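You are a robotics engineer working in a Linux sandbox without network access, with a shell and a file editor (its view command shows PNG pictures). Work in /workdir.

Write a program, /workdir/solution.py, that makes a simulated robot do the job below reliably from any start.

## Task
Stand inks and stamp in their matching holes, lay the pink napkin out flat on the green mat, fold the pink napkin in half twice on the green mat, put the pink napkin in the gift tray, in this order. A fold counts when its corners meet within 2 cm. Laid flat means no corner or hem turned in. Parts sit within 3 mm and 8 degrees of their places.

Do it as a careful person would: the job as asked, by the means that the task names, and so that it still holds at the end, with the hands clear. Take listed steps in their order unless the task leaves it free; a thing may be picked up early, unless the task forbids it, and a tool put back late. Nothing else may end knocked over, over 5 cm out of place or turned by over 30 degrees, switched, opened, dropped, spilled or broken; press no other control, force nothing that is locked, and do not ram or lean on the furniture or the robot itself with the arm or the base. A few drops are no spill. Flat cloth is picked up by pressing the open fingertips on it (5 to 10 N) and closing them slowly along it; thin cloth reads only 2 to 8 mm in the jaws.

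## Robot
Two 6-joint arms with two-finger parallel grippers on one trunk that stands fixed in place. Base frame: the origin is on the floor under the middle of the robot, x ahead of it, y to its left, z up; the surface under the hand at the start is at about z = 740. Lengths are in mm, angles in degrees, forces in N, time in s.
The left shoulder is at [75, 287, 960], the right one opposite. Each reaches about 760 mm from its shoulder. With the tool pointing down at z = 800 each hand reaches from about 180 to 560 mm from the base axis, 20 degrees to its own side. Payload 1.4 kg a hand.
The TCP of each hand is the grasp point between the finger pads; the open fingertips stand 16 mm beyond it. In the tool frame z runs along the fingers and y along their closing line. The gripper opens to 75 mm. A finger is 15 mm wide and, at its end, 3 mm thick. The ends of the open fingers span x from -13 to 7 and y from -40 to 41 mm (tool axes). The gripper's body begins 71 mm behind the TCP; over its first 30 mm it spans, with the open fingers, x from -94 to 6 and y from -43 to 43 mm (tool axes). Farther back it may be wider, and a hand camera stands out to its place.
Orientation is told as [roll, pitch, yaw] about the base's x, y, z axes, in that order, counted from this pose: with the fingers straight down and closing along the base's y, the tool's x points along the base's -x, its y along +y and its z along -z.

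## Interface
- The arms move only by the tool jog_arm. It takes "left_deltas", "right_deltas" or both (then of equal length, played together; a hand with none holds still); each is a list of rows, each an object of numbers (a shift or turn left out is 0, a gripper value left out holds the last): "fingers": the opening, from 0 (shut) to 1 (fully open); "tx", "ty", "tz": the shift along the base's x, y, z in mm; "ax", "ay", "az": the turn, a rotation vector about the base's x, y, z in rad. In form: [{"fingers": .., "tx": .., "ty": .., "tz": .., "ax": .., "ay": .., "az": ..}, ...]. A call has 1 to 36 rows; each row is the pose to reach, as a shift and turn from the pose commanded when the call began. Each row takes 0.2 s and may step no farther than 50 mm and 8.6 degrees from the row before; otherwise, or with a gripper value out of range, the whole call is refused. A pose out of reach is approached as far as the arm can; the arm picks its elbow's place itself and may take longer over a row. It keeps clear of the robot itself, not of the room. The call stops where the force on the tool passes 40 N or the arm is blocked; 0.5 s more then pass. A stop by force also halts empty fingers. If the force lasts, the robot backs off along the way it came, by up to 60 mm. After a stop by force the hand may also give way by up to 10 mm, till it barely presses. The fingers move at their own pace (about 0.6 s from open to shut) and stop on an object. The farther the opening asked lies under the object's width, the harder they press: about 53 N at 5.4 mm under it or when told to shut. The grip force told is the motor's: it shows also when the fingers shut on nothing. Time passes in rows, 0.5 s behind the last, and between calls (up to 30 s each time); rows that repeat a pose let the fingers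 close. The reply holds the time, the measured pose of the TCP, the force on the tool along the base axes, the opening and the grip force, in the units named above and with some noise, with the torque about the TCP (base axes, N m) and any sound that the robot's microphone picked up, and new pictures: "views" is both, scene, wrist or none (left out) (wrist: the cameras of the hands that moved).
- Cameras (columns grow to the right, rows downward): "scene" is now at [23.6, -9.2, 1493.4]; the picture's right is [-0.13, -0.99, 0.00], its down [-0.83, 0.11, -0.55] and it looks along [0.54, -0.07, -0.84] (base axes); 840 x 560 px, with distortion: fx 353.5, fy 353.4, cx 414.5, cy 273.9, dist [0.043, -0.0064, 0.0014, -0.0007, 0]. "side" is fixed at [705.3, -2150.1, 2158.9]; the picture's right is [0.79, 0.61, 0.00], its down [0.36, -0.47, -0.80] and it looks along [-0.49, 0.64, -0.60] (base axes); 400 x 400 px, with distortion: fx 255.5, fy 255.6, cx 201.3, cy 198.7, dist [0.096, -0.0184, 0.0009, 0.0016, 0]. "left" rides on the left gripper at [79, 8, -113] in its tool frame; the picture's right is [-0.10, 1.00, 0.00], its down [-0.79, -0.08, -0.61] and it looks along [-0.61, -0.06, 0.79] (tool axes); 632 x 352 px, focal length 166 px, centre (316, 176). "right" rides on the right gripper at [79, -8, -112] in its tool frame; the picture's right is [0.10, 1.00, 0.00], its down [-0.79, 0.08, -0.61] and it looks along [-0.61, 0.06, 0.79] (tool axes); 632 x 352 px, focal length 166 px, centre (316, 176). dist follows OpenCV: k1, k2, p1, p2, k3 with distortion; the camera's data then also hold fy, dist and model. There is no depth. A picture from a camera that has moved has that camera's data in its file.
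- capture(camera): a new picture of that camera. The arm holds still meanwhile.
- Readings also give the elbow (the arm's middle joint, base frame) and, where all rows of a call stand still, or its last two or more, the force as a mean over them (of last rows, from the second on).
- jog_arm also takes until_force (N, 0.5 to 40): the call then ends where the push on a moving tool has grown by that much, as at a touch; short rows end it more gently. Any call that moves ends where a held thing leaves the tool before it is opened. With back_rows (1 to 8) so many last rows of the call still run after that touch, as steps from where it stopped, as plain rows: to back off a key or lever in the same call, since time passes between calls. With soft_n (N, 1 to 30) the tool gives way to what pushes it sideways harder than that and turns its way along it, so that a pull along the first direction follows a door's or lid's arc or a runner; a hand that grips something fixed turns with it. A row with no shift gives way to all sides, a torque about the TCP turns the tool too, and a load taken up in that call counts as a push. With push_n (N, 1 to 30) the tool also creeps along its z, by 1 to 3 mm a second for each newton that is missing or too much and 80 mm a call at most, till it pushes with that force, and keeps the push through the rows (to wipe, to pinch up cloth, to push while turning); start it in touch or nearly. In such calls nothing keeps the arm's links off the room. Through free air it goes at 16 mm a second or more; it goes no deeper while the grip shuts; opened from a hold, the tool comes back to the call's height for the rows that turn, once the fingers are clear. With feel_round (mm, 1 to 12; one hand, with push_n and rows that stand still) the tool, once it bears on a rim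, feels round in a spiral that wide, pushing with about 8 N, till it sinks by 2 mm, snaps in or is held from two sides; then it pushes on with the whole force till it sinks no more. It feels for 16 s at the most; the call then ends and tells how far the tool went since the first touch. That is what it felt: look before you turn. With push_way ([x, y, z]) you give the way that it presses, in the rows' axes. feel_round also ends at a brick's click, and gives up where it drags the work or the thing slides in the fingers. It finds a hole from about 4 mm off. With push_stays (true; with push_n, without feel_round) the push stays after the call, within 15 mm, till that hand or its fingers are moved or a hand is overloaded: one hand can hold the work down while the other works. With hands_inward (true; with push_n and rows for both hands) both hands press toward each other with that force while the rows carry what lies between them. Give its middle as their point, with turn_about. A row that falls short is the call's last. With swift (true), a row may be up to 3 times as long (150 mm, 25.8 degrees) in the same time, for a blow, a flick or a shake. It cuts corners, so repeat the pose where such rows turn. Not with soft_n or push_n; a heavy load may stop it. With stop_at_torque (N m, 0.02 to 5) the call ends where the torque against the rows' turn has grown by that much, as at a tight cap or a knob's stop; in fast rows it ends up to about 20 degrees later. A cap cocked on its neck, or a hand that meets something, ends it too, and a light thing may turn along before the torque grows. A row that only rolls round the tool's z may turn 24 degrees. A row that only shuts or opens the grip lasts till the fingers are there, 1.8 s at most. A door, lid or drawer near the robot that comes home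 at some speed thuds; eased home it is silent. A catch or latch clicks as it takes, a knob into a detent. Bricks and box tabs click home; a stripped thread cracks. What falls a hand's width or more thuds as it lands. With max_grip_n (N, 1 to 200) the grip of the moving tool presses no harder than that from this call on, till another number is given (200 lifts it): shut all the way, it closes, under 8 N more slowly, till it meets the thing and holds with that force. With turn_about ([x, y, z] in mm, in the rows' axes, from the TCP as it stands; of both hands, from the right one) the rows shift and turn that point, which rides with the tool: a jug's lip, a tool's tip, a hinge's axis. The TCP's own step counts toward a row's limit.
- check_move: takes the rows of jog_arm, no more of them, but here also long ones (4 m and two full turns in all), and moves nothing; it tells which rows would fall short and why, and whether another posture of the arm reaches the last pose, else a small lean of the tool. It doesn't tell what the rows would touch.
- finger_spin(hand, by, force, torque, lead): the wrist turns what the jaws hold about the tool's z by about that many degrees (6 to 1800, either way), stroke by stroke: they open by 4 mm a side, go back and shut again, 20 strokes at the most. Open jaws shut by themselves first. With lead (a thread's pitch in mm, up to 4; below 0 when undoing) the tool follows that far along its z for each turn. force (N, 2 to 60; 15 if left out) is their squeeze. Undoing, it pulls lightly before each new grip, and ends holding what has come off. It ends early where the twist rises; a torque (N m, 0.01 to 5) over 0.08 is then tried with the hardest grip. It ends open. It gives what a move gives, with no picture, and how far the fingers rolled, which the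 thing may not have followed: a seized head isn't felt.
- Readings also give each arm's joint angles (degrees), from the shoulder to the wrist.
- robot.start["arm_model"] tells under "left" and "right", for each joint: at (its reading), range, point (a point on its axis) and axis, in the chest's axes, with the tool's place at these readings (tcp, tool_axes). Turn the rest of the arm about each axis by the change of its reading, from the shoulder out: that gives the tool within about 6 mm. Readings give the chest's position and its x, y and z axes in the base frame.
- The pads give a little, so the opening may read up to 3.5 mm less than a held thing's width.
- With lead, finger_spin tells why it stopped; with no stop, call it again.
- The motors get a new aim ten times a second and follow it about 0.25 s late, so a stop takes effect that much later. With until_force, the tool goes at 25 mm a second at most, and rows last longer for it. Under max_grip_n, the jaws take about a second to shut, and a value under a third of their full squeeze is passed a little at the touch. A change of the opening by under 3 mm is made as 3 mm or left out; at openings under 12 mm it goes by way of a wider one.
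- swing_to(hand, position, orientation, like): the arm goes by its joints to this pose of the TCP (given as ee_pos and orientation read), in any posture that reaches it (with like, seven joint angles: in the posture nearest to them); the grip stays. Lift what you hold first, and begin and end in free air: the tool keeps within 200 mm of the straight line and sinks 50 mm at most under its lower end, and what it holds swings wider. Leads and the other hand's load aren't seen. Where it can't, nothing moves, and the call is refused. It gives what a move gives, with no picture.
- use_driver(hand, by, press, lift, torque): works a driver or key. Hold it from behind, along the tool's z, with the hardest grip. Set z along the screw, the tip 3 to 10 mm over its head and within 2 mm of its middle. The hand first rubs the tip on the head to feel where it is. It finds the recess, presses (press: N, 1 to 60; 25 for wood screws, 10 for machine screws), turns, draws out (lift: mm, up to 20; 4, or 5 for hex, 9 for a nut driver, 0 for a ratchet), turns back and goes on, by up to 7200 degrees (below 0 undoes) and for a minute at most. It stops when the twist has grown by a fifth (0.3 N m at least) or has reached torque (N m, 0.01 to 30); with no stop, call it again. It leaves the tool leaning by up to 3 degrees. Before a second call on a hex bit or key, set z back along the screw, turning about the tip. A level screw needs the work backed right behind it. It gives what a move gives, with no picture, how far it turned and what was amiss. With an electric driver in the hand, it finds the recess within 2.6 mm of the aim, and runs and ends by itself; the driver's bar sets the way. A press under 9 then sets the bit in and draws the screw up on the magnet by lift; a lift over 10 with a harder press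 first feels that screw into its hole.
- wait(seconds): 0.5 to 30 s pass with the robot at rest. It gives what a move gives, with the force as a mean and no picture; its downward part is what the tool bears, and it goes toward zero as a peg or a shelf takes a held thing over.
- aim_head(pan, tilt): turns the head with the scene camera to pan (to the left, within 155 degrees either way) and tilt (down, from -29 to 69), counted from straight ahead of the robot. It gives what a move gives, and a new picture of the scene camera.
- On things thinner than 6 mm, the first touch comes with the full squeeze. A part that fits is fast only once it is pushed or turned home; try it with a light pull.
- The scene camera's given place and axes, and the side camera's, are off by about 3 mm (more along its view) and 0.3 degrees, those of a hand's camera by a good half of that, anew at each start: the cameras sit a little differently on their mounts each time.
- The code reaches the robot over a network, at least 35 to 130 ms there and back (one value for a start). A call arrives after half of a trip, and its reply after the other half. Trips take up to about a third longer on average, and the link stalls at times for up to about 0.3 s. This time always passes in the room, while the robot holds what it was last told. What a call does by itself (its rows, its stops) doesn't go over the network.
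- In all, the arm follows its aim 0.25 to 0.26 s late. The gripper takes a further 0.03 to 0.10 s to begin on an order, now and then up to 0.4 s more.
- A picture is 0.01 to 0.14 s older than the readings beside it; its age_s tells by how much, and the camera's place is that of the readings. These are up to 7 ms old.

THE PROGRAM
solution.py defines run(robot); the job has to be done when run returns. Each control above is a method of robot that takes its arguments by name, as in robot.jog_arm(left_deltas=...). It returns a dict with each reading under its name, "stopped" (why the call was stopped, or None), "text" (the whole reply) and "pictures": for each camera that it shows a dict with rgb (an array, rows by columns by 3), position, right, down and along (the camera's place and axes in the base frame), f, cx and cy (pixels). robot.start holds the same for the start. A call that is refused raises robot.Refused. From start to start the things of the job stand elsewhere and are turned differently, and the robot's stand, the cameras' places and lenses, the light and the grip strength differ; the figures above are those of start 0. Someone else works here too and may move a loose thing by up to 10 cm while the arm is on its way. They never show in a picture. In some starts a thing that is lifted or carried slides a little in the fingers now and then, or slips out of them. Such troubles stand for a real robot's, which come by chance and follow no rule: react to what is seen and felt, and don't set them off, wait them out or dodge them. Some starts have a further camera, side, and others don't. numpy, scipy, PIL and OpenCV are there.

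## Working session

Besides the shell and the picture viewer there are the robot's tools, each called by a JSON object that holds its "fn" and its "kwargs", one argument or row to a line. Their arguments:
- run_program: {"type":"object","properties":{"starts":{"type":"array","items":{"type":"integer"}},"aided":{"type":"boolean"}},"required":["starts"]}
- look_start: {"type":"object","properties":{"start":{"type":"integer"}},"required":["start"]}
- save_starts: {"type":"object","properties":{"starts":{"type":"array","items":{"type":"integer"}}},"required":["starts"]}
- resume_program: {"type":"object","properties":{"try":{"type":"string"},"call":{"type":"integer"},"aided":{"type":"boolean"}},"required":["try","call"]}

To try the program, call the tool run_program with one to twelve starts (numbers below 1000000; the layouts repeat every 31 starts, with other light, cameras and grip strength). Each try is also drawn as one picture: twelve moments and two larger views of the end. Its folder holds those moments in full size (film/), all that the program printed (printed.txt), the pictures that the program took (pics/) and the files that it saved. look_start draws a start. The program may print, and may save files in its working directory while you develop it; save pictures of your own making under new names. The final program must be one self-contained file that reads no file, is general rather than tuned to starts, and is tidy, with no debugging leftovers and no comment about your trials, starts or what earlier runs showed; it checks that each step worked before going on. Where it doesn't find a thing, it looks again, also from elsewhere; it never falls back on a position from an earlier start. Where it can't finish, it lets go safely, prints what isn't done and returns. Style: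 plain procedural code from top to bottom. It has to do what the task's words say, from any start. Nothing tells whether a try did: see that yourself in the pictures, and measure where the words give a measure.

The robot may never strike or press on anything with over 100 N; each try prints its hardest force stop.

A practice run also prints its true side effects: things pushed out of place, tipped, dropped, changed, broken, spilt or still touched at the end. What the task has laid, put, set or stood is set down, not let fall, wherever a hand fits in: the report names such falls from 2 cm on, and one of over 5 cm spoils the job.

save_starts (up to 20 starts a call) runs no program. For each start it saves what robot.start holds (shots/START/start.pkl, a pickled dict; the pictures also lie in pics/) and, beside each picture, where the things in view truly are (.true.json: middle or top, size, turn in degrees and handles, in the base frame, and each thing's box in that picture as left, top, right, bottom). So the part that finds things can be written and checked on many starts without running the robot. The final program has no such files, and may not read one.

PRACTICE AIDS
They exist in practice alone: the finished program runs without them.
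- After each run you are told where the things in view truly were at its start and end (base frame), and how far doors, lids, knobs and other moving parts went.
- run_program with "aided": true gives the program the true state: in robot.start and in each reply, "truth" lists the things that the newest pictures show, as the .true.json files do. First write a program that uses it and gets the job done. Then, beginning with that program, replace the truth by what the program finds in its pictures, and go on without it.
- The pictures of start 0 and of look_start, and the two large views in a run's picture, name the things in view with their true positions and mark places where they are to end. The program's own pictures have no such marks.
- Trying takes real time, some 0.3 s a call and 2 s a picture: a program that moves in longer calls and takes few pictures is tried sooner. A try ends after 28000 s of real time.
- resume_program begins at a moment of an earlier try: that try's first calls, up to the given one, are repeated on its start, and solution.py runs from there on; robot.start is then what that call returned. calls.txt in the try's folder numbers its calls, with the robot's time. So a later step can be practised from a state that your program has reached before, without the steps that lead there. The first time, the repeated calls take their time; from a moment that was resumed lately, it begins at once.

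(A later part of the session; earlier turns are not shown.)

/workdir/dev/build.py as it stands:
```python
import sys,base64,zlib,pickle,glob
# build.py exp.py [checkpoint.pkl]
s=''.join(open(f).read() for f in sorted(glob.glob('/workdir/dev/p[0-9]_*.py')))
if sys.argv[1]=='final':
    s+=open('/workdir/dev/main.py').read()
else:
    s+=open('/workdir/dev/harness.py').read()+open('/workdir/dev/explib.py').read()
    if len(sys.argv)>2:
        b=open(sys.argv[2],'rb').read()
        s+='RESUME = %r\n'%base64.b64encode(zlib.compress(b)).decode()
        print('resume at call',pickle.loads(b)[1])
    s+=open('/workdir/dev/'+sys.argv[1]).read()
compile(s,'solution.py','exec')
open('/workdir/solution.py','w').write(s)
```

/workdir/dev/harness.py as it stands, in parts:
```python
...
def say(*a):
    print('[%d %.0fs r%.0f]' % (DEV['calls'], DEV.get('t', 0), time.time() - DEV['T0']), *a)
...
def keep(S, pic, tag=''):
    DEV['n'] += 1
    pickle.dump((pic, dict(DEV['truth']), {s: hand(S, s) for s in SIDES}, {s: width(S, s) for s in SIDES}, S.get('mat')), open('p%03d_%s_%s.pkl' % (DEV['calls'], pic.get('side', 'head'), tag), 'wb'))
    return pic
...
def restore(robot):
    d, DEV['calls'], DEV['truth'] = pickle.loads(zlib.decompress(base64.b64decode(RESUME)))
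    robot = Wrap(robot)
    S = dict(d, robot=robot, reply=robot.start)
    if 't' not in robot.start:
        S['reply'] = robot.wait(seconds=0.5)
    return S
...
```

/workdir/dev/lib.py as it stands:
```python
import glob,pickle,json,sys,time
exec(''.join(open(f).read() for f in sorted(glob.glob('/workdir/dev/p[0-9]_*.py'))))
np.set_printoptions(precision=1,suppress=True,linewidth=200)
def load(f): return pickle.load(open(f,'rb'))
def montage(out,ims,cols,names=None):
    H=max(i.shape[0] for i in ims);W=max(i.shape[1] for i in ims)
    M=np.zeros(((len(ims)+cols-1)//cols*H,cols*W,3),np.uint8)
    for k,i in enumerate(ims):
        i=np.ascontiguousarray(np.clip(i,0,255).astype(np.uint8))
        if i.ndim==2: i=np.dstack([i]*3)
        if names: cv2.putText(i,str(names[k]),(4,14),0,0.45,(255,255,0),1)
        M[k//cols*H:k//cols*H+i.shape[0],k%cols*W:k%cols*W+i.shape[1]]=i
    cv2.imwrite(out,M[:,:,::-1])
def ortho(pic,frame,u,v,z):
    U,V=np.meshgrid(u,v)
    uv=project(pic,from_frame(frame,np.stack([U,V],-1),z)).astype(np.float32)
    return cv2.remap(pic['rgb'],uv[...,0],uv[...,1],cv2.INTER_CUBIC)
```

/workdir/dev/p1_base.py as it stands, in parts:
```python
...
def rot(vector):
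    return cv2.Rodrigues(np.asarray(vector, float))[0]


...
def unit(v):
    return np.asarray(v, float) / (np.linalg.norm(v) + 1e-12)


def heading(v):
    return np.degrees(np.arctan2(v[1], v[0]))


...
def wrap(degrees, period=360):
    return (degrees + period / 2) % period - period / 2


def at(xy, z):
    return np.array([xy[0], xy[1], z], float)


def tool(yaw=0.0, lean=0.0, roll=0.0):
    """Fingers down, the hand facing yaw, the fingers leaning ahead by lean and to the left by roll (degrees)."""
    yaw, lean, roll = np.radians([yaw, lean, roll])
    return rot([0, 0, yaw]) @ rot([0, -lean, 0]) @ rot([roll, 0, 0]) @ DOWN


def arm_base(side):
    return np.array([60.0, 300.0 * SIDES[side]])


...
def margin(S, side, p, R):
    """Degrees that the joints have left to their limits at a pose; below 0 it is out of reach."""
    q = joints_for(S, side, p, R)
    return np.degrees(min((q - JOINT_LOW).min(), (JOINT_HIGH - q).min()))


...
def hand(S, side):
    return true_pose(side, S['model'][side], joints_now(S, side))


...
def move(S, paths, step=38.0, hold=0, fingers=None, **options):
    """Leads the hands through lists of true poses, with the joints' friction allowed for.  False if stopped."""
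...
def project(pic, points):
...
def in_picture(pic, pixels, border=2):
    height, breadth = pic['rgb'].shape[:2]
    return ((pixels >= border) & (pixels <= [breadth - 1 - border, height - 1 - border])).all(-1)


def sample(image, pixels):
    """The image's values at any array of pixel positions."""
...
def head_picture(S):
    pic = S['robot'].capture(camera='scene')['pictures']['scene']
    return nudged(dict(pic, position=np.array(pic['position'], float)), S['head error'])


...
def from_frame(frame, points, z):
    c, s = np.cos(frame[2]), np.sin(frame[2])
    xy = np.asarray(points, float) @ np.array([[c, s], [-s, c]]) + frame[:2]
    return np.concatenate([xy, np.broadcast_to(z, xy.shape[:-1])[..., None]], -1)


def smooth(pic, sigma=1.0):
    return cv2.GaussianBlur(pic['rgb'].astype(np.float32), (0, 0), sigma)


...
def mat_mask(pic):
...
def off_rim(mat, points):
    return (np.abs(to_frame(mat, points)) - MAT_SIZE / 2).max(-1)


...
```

View /workdir/pics/a.png

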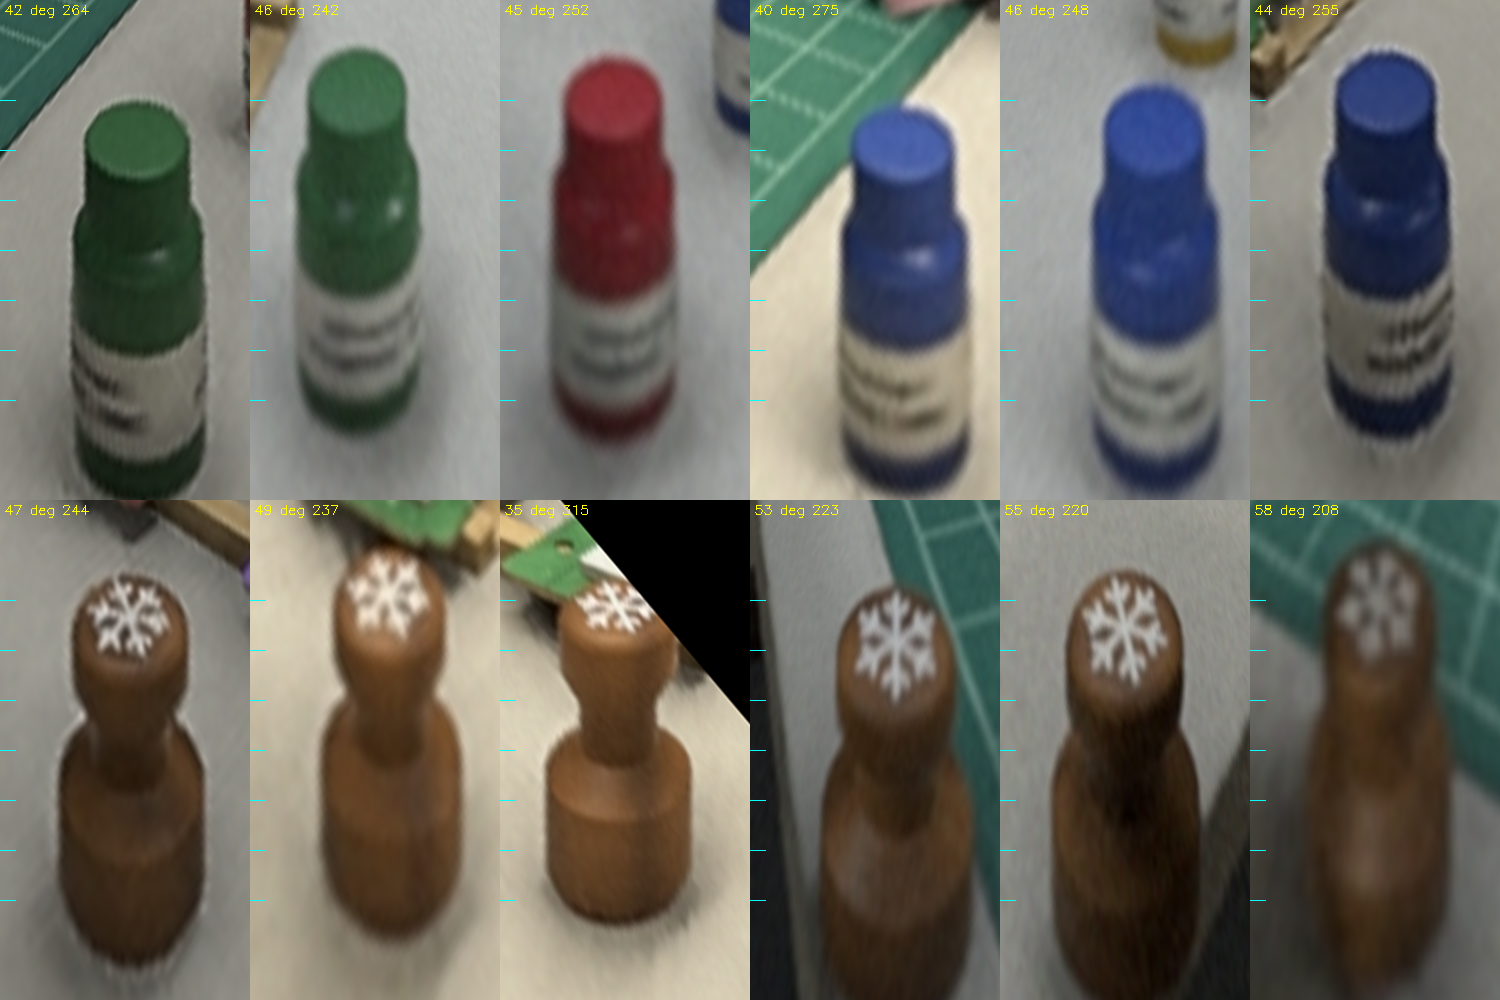

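```bash
cd /workdir && cat > dev/t5.py <<'EOF'
exec(open('/workdir/dev/lib.py').read())
N=['blue ink bottle','red ink bottle','yellow ink bottle','green ink bottle','snowflake stamp']
def white(pic,mat):
    g=np.stack(np.meshgrid(np.arange(-220,300,15.),np.arange(-400,400,15.)),-1).reshape(-1,2)
    P=from_frame(mat,g,740);P=P[off_rim(mat,P)>15];uv=project(pic,P);c=sample(smooth(pic),uv[in_picture(pic,uv)])
    c=c[(c.min(1)>0.65*c.max(1))&(c[:,1]>0.7*np.percentile(c[:,1],80))&(c.max(1)<250)]
    return np.median(c,0)
def hs(c):
    h=cv2.cvtColor(np.float32(c)[None,None],cv2.COLOR_RGB2HSV)[0,0];return '%4.0f %.2f %.2f'%(wrap(h[0]),h[1],h[2])
import os
pics=[]
for s in range(20):
    d=load(f'shots/{s}/start.pkl');pic=d['pictures']['scene'];pic['position']=np.array(pic['position'],float)
    T={t['name']+('_top' if 'top' in t else ''):t for t in json.load(open(f'shots/{s}/pics/000_scene.true.json'))['things']}
    mat=np.r_[T['green mat_top']['top'][:2],0]
    w=white(pic,mat);im=smooth(pic,0.6)/w;out=[]
    for n in N+['pink napkin']:
        if n not in T: out.append(' '*14);continue
        uv=project(pic,at(T[n]['centre'],786 if n in N[:4] else 765));g=np.stack(np.meshgrid(*[np.arange(-3,4)]*2),-1).reshape(-1,2)
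        c=sample(im,uv+g);sat=1-c.min(1)/c.max(1);out.append(hs(np.median(c[sat>=np.percentile(sat,70)],0)))
    m=im[mat_mask(pic)>0]
    print('%2d'%s,w.astype(int),' | '.join(out),'| mat',hs(np.median(m,0)))
for f in sorted(glob.glob(f'runs/011_start*/p*right*.pkl'))[::2]:
    pic,T,H,W,mat=load(f);off=mat[:2]-T['green mat_top']['top'][:2]
    w=white(pic,mat);im=smooth(pic,0.6)/w;out=[]
    for n in N+['pink napkin']:
        uv=project(pic,at(T[n]['centre'][:2]+off,783 if n in N[:4] else 765));g=np.stack(np.meshgrid(*[np.arange(-3,4)]*2),-1).reshape(-1,2)
        if not in_picture(pic,uv,5): out.append(' '*14);continue
        c=sample(im,uv+g);out.append(hs(np.median(c,0)))
    print(f[14:16],w.astype(int),' | '.join(out))
EOF
python3 dev/t5.py
```

```text
 0 [168 159 150] -134 0.64 0.61 |   -4 0.66 0.59 | -141 0.10 0.36 |  130 0.42 0.41 |   27 0.56 0.36 |  -25 0.25 0.62 | mat  172 0.40 0.63
 1 [197 180 161] -132 0.56 0.60 |    0 0.62 0.55 |   45 0.66 0.73 |  129 0.35 0.55 |   34 0.62 0.31 | -143 0.07 0.46 | mat  170 0.39 0.63
 2 [192 183 162] -134 0.63 0.37 |   -3 0.69 0.43 |   46 0.80 0.71 |  122 0.41 0.27 |   30 0.57 0.43 |   63 0.09 0.19 | mat  170 0.39 0.61
 3 [217 208 184] -132 0.58 0.92 |   -5 0.57 0.85 | -131 0.07 0.33 |  135 0.32 0.55 |   28 0.58 0.42 |   -2 0.13 0.19 | mat  170 0.39 0.64
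 4 [224 213 197] -133 0.61 0.54 |   -2 0.65 0.54 |   45 0.78 0.64 |  128 0.42 0.32 |   28 0.57 0.23 |  -34 0.16 0.98 | mat  171 0.39 0.63
 5 [168 162 150] -133 0.53 0.67 |   -5 0.58 0.94 |   47 0.72 0.86 |  137 0.34 0.70 |   27 0.52 0.38 | -147 0.10 0.32 | mat  171 0.40 0.62
 6 [161 158 155] -134 0.67 0.54 |   -2 0.69 0.46 |   45 0.79 0.63 |  131 0.43 0.31 |   28 0.53 0.37 |  -29 0.23 0.69 | mat  171 0.40 0.67
 7 [155 150 141] -133 0.64 0.51 |   -1 0.64 0.50 |   44 0.75 0.60 |  123 0.37 0.32 |   27 0.55 0.41 |  -29 0.18 0.60 | mat  171 0.38 0.59
 8 [220 215 204] -134 0.53 0.84 |   -6 0.47 0.75 |   50 0.53 1.06 |  134 0.21 0.58 |   20 0.30 0.34 | -149 0.06 0.23 | mat  172 0.38 0.65
 9 [185 179 166] -134 0.62 0.48 |   -2 0.66 0.51 |   45 0.79 0.87 |  122 0.41 0.20 |   29 0.54 0.42 | -137 0.07 0.45 | mat  171 0.37 0.63
10 [226 215 200] -133 0.60 0.48 |   -3 0.66 0.66 |   46 0.65 0.88 |  127 0.38 0.37 |   27 0.57 0.24 |  -35 0.18 0.86 | mat  171 0.38 0.67
11 [185 169 144] -133 0.52 0.82 |    0 0.66 0.62 |   45 0.76 0.75 |  120 0.39 0.36 |   28 0.59 0.39 |  -28 0.22 0.88 | mat  169 0.37 0.61
12 [181 181 178] -134 0.54 0.73 |   -5 0.60 0.64 |   46 0.73 0.88 |  141 0.31 0.69 |   27 0.52 0.46 |   85 0.03 0.18 | mat  173 0.41 0.68
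13 [223 217 189] -132 0.59 0.44 |   -2 0.63 0.44 |   45 0.81 0.62 |  124 0.38 0.35 |   28 0.53 0.39 |  -14 0.31 0.44 | mat  171 0.39 0.68
14 [199 186 165] -132 0.63 0.57 |    2 0.61 0.36 |   45 0.77 0.60 |  117 0.33 0.28 |   28 0.59 0.28 | -115 0.06 0.29 | mat  171 0.38 0.60
15 [192 183 169] -133 0.62 0.52 |    0 0.61 0.35 |   45 0.77 0.69 |  136 0.20 0.16 |   28 0.60 0.32 |  -30 0.21 0.96 | mat  171 0.39 0.66
16 [181 181 173] -145 0.12 0.39 |   -3 0.70 0.46 |   46 0.77 0.84 |  130 0.38 0.46 | -144 0.15 0.26 | -173 0.03 0.18 | mat  173 0.40 0.74
17 [191 190 177] -133 0.57 0.73 |   -1 0.60 0.46 |   45 0.72 0.69 |  126 0.39 0.32 |   27 0.51 0.41 |  -26 0.21 0.81 | mat  171 0.39 0.61
18 [234 225 200] -131 0.58 0.50 |   -2 0.67 0.55 |   46 0.77 0.70 |  123 0.35 0.43 |   29 0.55 0.26 |  -25 0.22 0.66 | mat  170 0.39 0.64
19 [193 183 173] -133 0.62 0.48 |   -3 0.68 0.45 |   46 0.79 0.55 |  125 0.38 0.34 |   28 0.55 0.33 |  -30 0.20 0.68 | mat  171 0.39 0.64
0/ [160 161 157] -135 0.65 0.63 |   -7 0.53 0.75 |   46 0.77 0.89 |  130 0.41 0.43 |                |  138 0.01 0.27
0/ [158 156 153] -133 0.56 1.00 |                |   46 0.76 0.89 |                |                |  -28 0.22 0.56
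0/ [162 163 161] -134 0.65 0.59 |   -3 0.69 0.54 |   45 0.69 0.89 |                |   29 0.61 0.42 |   47 0.06 0.14
10 [183 181 170] -133 0.55 0.88 |   -4 0.66 0.55 |                |                |                |  -44 0.14 0.90
10 [158 156 146] -135 0.67 0.48 |   -2 0.64 0.55 |   46 0.67 1.03 |  131 0.39 0.39 |   15 0.13 0.71 |   23 0.04 0.25
3/ [186 172 151] -134 0.61 0.53 |   -6 0.50 0.93 |   47 0.77 0.83 |                |                |  -30 0.19 0.91
3/ [209 198 172]                |                |   45 0.75 0.74 |                |                |  -32 0.19 0.89
3/ [223 211 184] -134 0.62 0.44 |   -6 0.56 0.88 |   18 0.05 0.23 |                |   28 0.53 0.44 |  -26 0.21 0.81
7/ [137 132 124]                |   -3 0.67 0.55 |                |  144 0.31 0.73 |   30 0.60 0.32 |  -34 0.21 0.70
7/ [152 148 138] -135 0.62 0.49 |   -3 0.69 0.54 |                |  130 0.37 0.37 |   16 0.27 0.29 |  -40 0.18 0.86
```

```bash
cd /workdir && cat > dev/exp8.py <<'EOF'
def run(robot):
    S=restore(robot)
    side='right'
    move(S,{'left':(np.array([400,250,900.]),tool(0,20))})
    for p,R,w in (([420,-20,1030],tool(40,60)@rot([0,0,np.radians(-75)]),30),([420,-20,1030],tool(70,70)@rot([0,0,np.radians(-90)]),30),([420,-20,1030],tool(70,70),30),([420,-20,1030],tool(70,70),75)):
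        say(margin(S,side,np.array(p,float),R))
        move(S,{side:(np.array(p,float),R)},hold=3,fingers={side:w})
        keep(S,head_picture(S),'hand')
EOF
python3 dev/build.py exp8.py runs/011_start0/ck_ready.pkl
cat > dev/t6.py <<'EOF'
exec(open('/workdir/dev/lib.py').read())
for s in range(20):
    T={}
    for c in ['scene','left','right','side']:
        try: T.update({t['name']+('_top' if 'top' in t else ''):t for t in json.load(open(f'shots/{s}/pics/000_{c}.true.json'))['things']})
        except: pass
    m=np.array(T['green mat_top']['top'][:2]);t=T['gift tray'];fr=np.r_[t['centre'][:2],np.radians(t['yaw'])]
    H=from_frame(fr,np.array([[-79,-103.5],[78,-103.5]]),766)
    print(s,m,'blue',H[0,:2],'stamp',H[1,:2],'wall gap',m[1]+550-H[:,1].max().round(),'reach',np.linalg.norm(H[:,:2]-arm_base('left'),axis=1).round(),'row-bearing',round(wrap(t['yaw']-heading(H.mean(0)[:2]-arm_base('left')),180)),'floor',T['gift tray_top']['top'][:2])
EOF
python3 dev/t6.py
```

```text
resume at call 29
0 [525. -50.] blue [615.1 248.7] stamp [525.  377.3] wall gap 123.0 reach [557. 471.] row-bearing -56 floor [459.0, 236.0]
1 [425.   0.] blue [395.6 288.4] stamp [525.8 200.6] wall gap 262.0 reach [336. 476.] row-bearing -26 floor [537.0, 356.0]
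2 [ 425. -100.] blue [402.4 349.4] stamp [267.8 268.5] wall gap 101.0 reach [346. 210.] row-bearing 29 floor [405.0, 194.0]
3 [475. -50.] blue [355.4 242.7] stamp [390.7  89.7] wall gap 257.0 reach [301. 392.] row-bearing -54 floor [504.0, 196.0]
4 [ 425. -100.] blue [310.3 340.5] stamp [267.  189.6] wall gap 110.0 reach [254. 235.] row-bearing 83 floor [418.0, 228.0]
5 [425. 100.] blue [501.8 555.6] stamp [346.8 531. ] wall gap 94.0 reach [510. 368.] row-bearing -25 floor [445.0, 410.0]
6 [475. -50.] blue [291.6 220.9] stamp [440.1 169.7] wall gap 279.0 reach [245. 402.] row-bearing 0 floor [410.0, 322.0]
7 [425. -50.] blue [412.1 302.6] stamp [279.  219.4] wall gap 197.0 reach [352. 233.] row-bearing 40 floor [417.0, 147.0]
8 [475.  50.] blue [493.1 181.8] stamp [635.4 248.2] wall gap 352.0 reach [449. 578.] row-bearing 35 floor [508.0, 337.0]
9 [425.   0.] blue [579.3 341.2] stamp [442.  417.3] wall gap 133.0 reach [521. 400.] row-bearing -39 floor [445.0, 261.0]
10 [475. -50.] blue [573.2 128.4] stamp [626.9 275.9] wall gap 224.0 reach [541. 567.] row-bearing 80 floor [474.0, 248.0]
11 [425.  50.] blue [399.5 375.1] stamp [358.8 223.4] wall gap 225.0 reach [348. 308.] row-bearing 75 floor [509.0, 263.0]
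12 [475.  50.] blue [624.7 354. ] stamp [635.7 510.6] wall gap 89.0 reach [567. 613.] row-bearing 73 floor [496.0, 443.0]
13 [475.   0.] blue [341.4 228.3] stamp [498.3 222.8] wall gap 322.0 reach [290. 445.] row-bearing 10 floor [425.0, 360.0]
14 [425.   0.] blue [508.8 432.2] stamp [354.2 459.5] wall gap 91.0 reach [468. 335.] row-bearing -31 floor [408.0, 314.0]
15 [475.  50.] blue [533.1 482.7] stamp [389.6 418.8] wall gap 117.0 reach [507. 350.] row-bearing 3 floor [516.0, 328.0]
16 [525.  50.] blue [495.6 375. ] stamp [436.8 229.5] wall gap 225.0 reach [442. 383.] row-bearing 68 floor [590.0, 251.0]
17 [375.  50.] blue [437.7 249.5] stamp [481.  400.4] wall gap 200.0 reach [381. 433.] row-bearing 70 floor [330.0, 362.0]
18 [ 425. -100.] blue [304.  307.7] stamp [317.7 151.3] wall gap 142.0 reach [244. 298.] row-bearing -69 floor [445.0, 241.0]
19 [425. -50.] blue [440.1 111.2] stamp [571.8 196.7] wall gap 303.0 reach [424. 522.] row-bearing 51 floor [433.0, 267.0]
```

{"fn": "resume_program", "kwargs": {
  "try": "011_start0",
  "call": 29,
  "aided": true
}}

```text
start 0: the program ran to its end; ended at 70 s after 9 calls; force stops 0; side effects: none; picture: runs/012_start0/film.png
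truly, at the start (base frame, mm): gift tray middle [485.0, 254.0, 754.0], turned 125.0 degrees; blue ink bottle middle [426.0, -380.0, 769.0], turned -170.0 degrees; red ink bottle middle [383.0, -316.0, 769.0], turned 7.0 degrees; yellow ink bottle middle [519.0, -343.0, 769.0], turned 130.0 degrees; green ink bottle middle [367.0, -524.0, 769.0], turned 126.0 degrees; snowflake stamp middle [317.0, -191.0, 767.0], turned -138.0 degrees; pink napkin middle [664.0, -273.0, 758.0], its own corners [[612.0, -191.0, 744.0], [620.0, -289.0, 741.0], [736.0, -416.0, 741.0], [676.0, -217.0, 756.0]], 24% lying open; green mat top [525.0, -50.0, 742.0], turned -90.0 degrees; gift tray top [459.0, 236.0, 745.0], turned 125.0 degrees; green album page middle [446.0, -565.0, 755.0], turned -87.0 degrees; purple album page middle [532.0, -565.0, 755.0], turned -88.0 degrees; ribbed drying rest middle [535.0, -565.0, 746.0], turned -90.0 degrees
truly, at the end (base frame, mm): gift tray middle [485.0, 254.0, 754.0], turned 125.0 degrees; blue ink bottle middle [426.0, -380.0, 769.0], turned -170.0 degrees; red ink bottle middle [383.0, -316.0, 769.0], turned 7.0 degrees; yellow ink bottle middle [519.0, -343.0, 769.0], turned 130.0 degrees; green ink bottle middle [367.0, -524.0, 769.0], turned 126.0 degrees; snowflake stamp middle [317.0, -191.0, 767.0], turned -138.0 degrees; pink napkin middle [664.0, -273.0, 758.0], its own corners [[612.0, -191.0, 744.0], [620.0, -289.0, 741.0], [736.0, -416.0, 741.0], [676.0, -217.0, 756.0]], 24% lying open; green mat top [525.0, -50.0, 742.0], turned -90.0 degrees; gift tray top [459.0, 236.0, 745.0], turned 125.0 degrees
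[30 57s r34] 39.200599364120364
[32 62s r38] 5.453023891901829
[34 64s r41] 40.145760717852944
[36 68s r44] 40.145760717852944
```

```bash
cd /workdir && cat > dev/t7.py <<'EOF'
exec(open('/workdir/dev/lib.py').read())
ims=[];names=[]
for f in sorted(glob.glob('runs/012_start0/p*hand.pkl')):
    pic,T,H,W,mat=load(f);p,R=H['right']
    v=R.T@unit(pic['position']-p-R@[-20,0,-80]);print(v*100)
    side=abs(v[1])>abs(v[0])
    A,Z=np.meshgrid(np.arange(-150,150,.7),np.arange(-300,40,.7))
    P=np.stack([A,0*A,Z],-1) if side else np.stack([0*A-20,A,Z],-1)
    uv=project(pic,P@R.T+p).astype(np.float32)
    im=cv2.remap(pic['rgb'],uv[...,0],uv[...,1],cv2.INTER_CUBIC);im=(255*(im/255)**0.6).astype(np.uint8)
    for a in range(-150,150,50):
        for z in range(-300,40,50): cv2.drawMarker(im,(int((a+150)/.7),int((z+300)/.7)),(255,0,0) if a==0 and z==0 else (0,255,255),cv2.MARKER_CROSS,6)
    ims.append(im);names.append(str((v*100).astype(int)))
montage('pics/a.png',ims,4,names)
EOF
python3 dev/t7.py
```

```text
[-57.6 -31.2 -75.5]
[-64.2 -68.9 -33.6]
[-66.2  67.4 -32.8]
[-65.7  67.9 -32.7]
```

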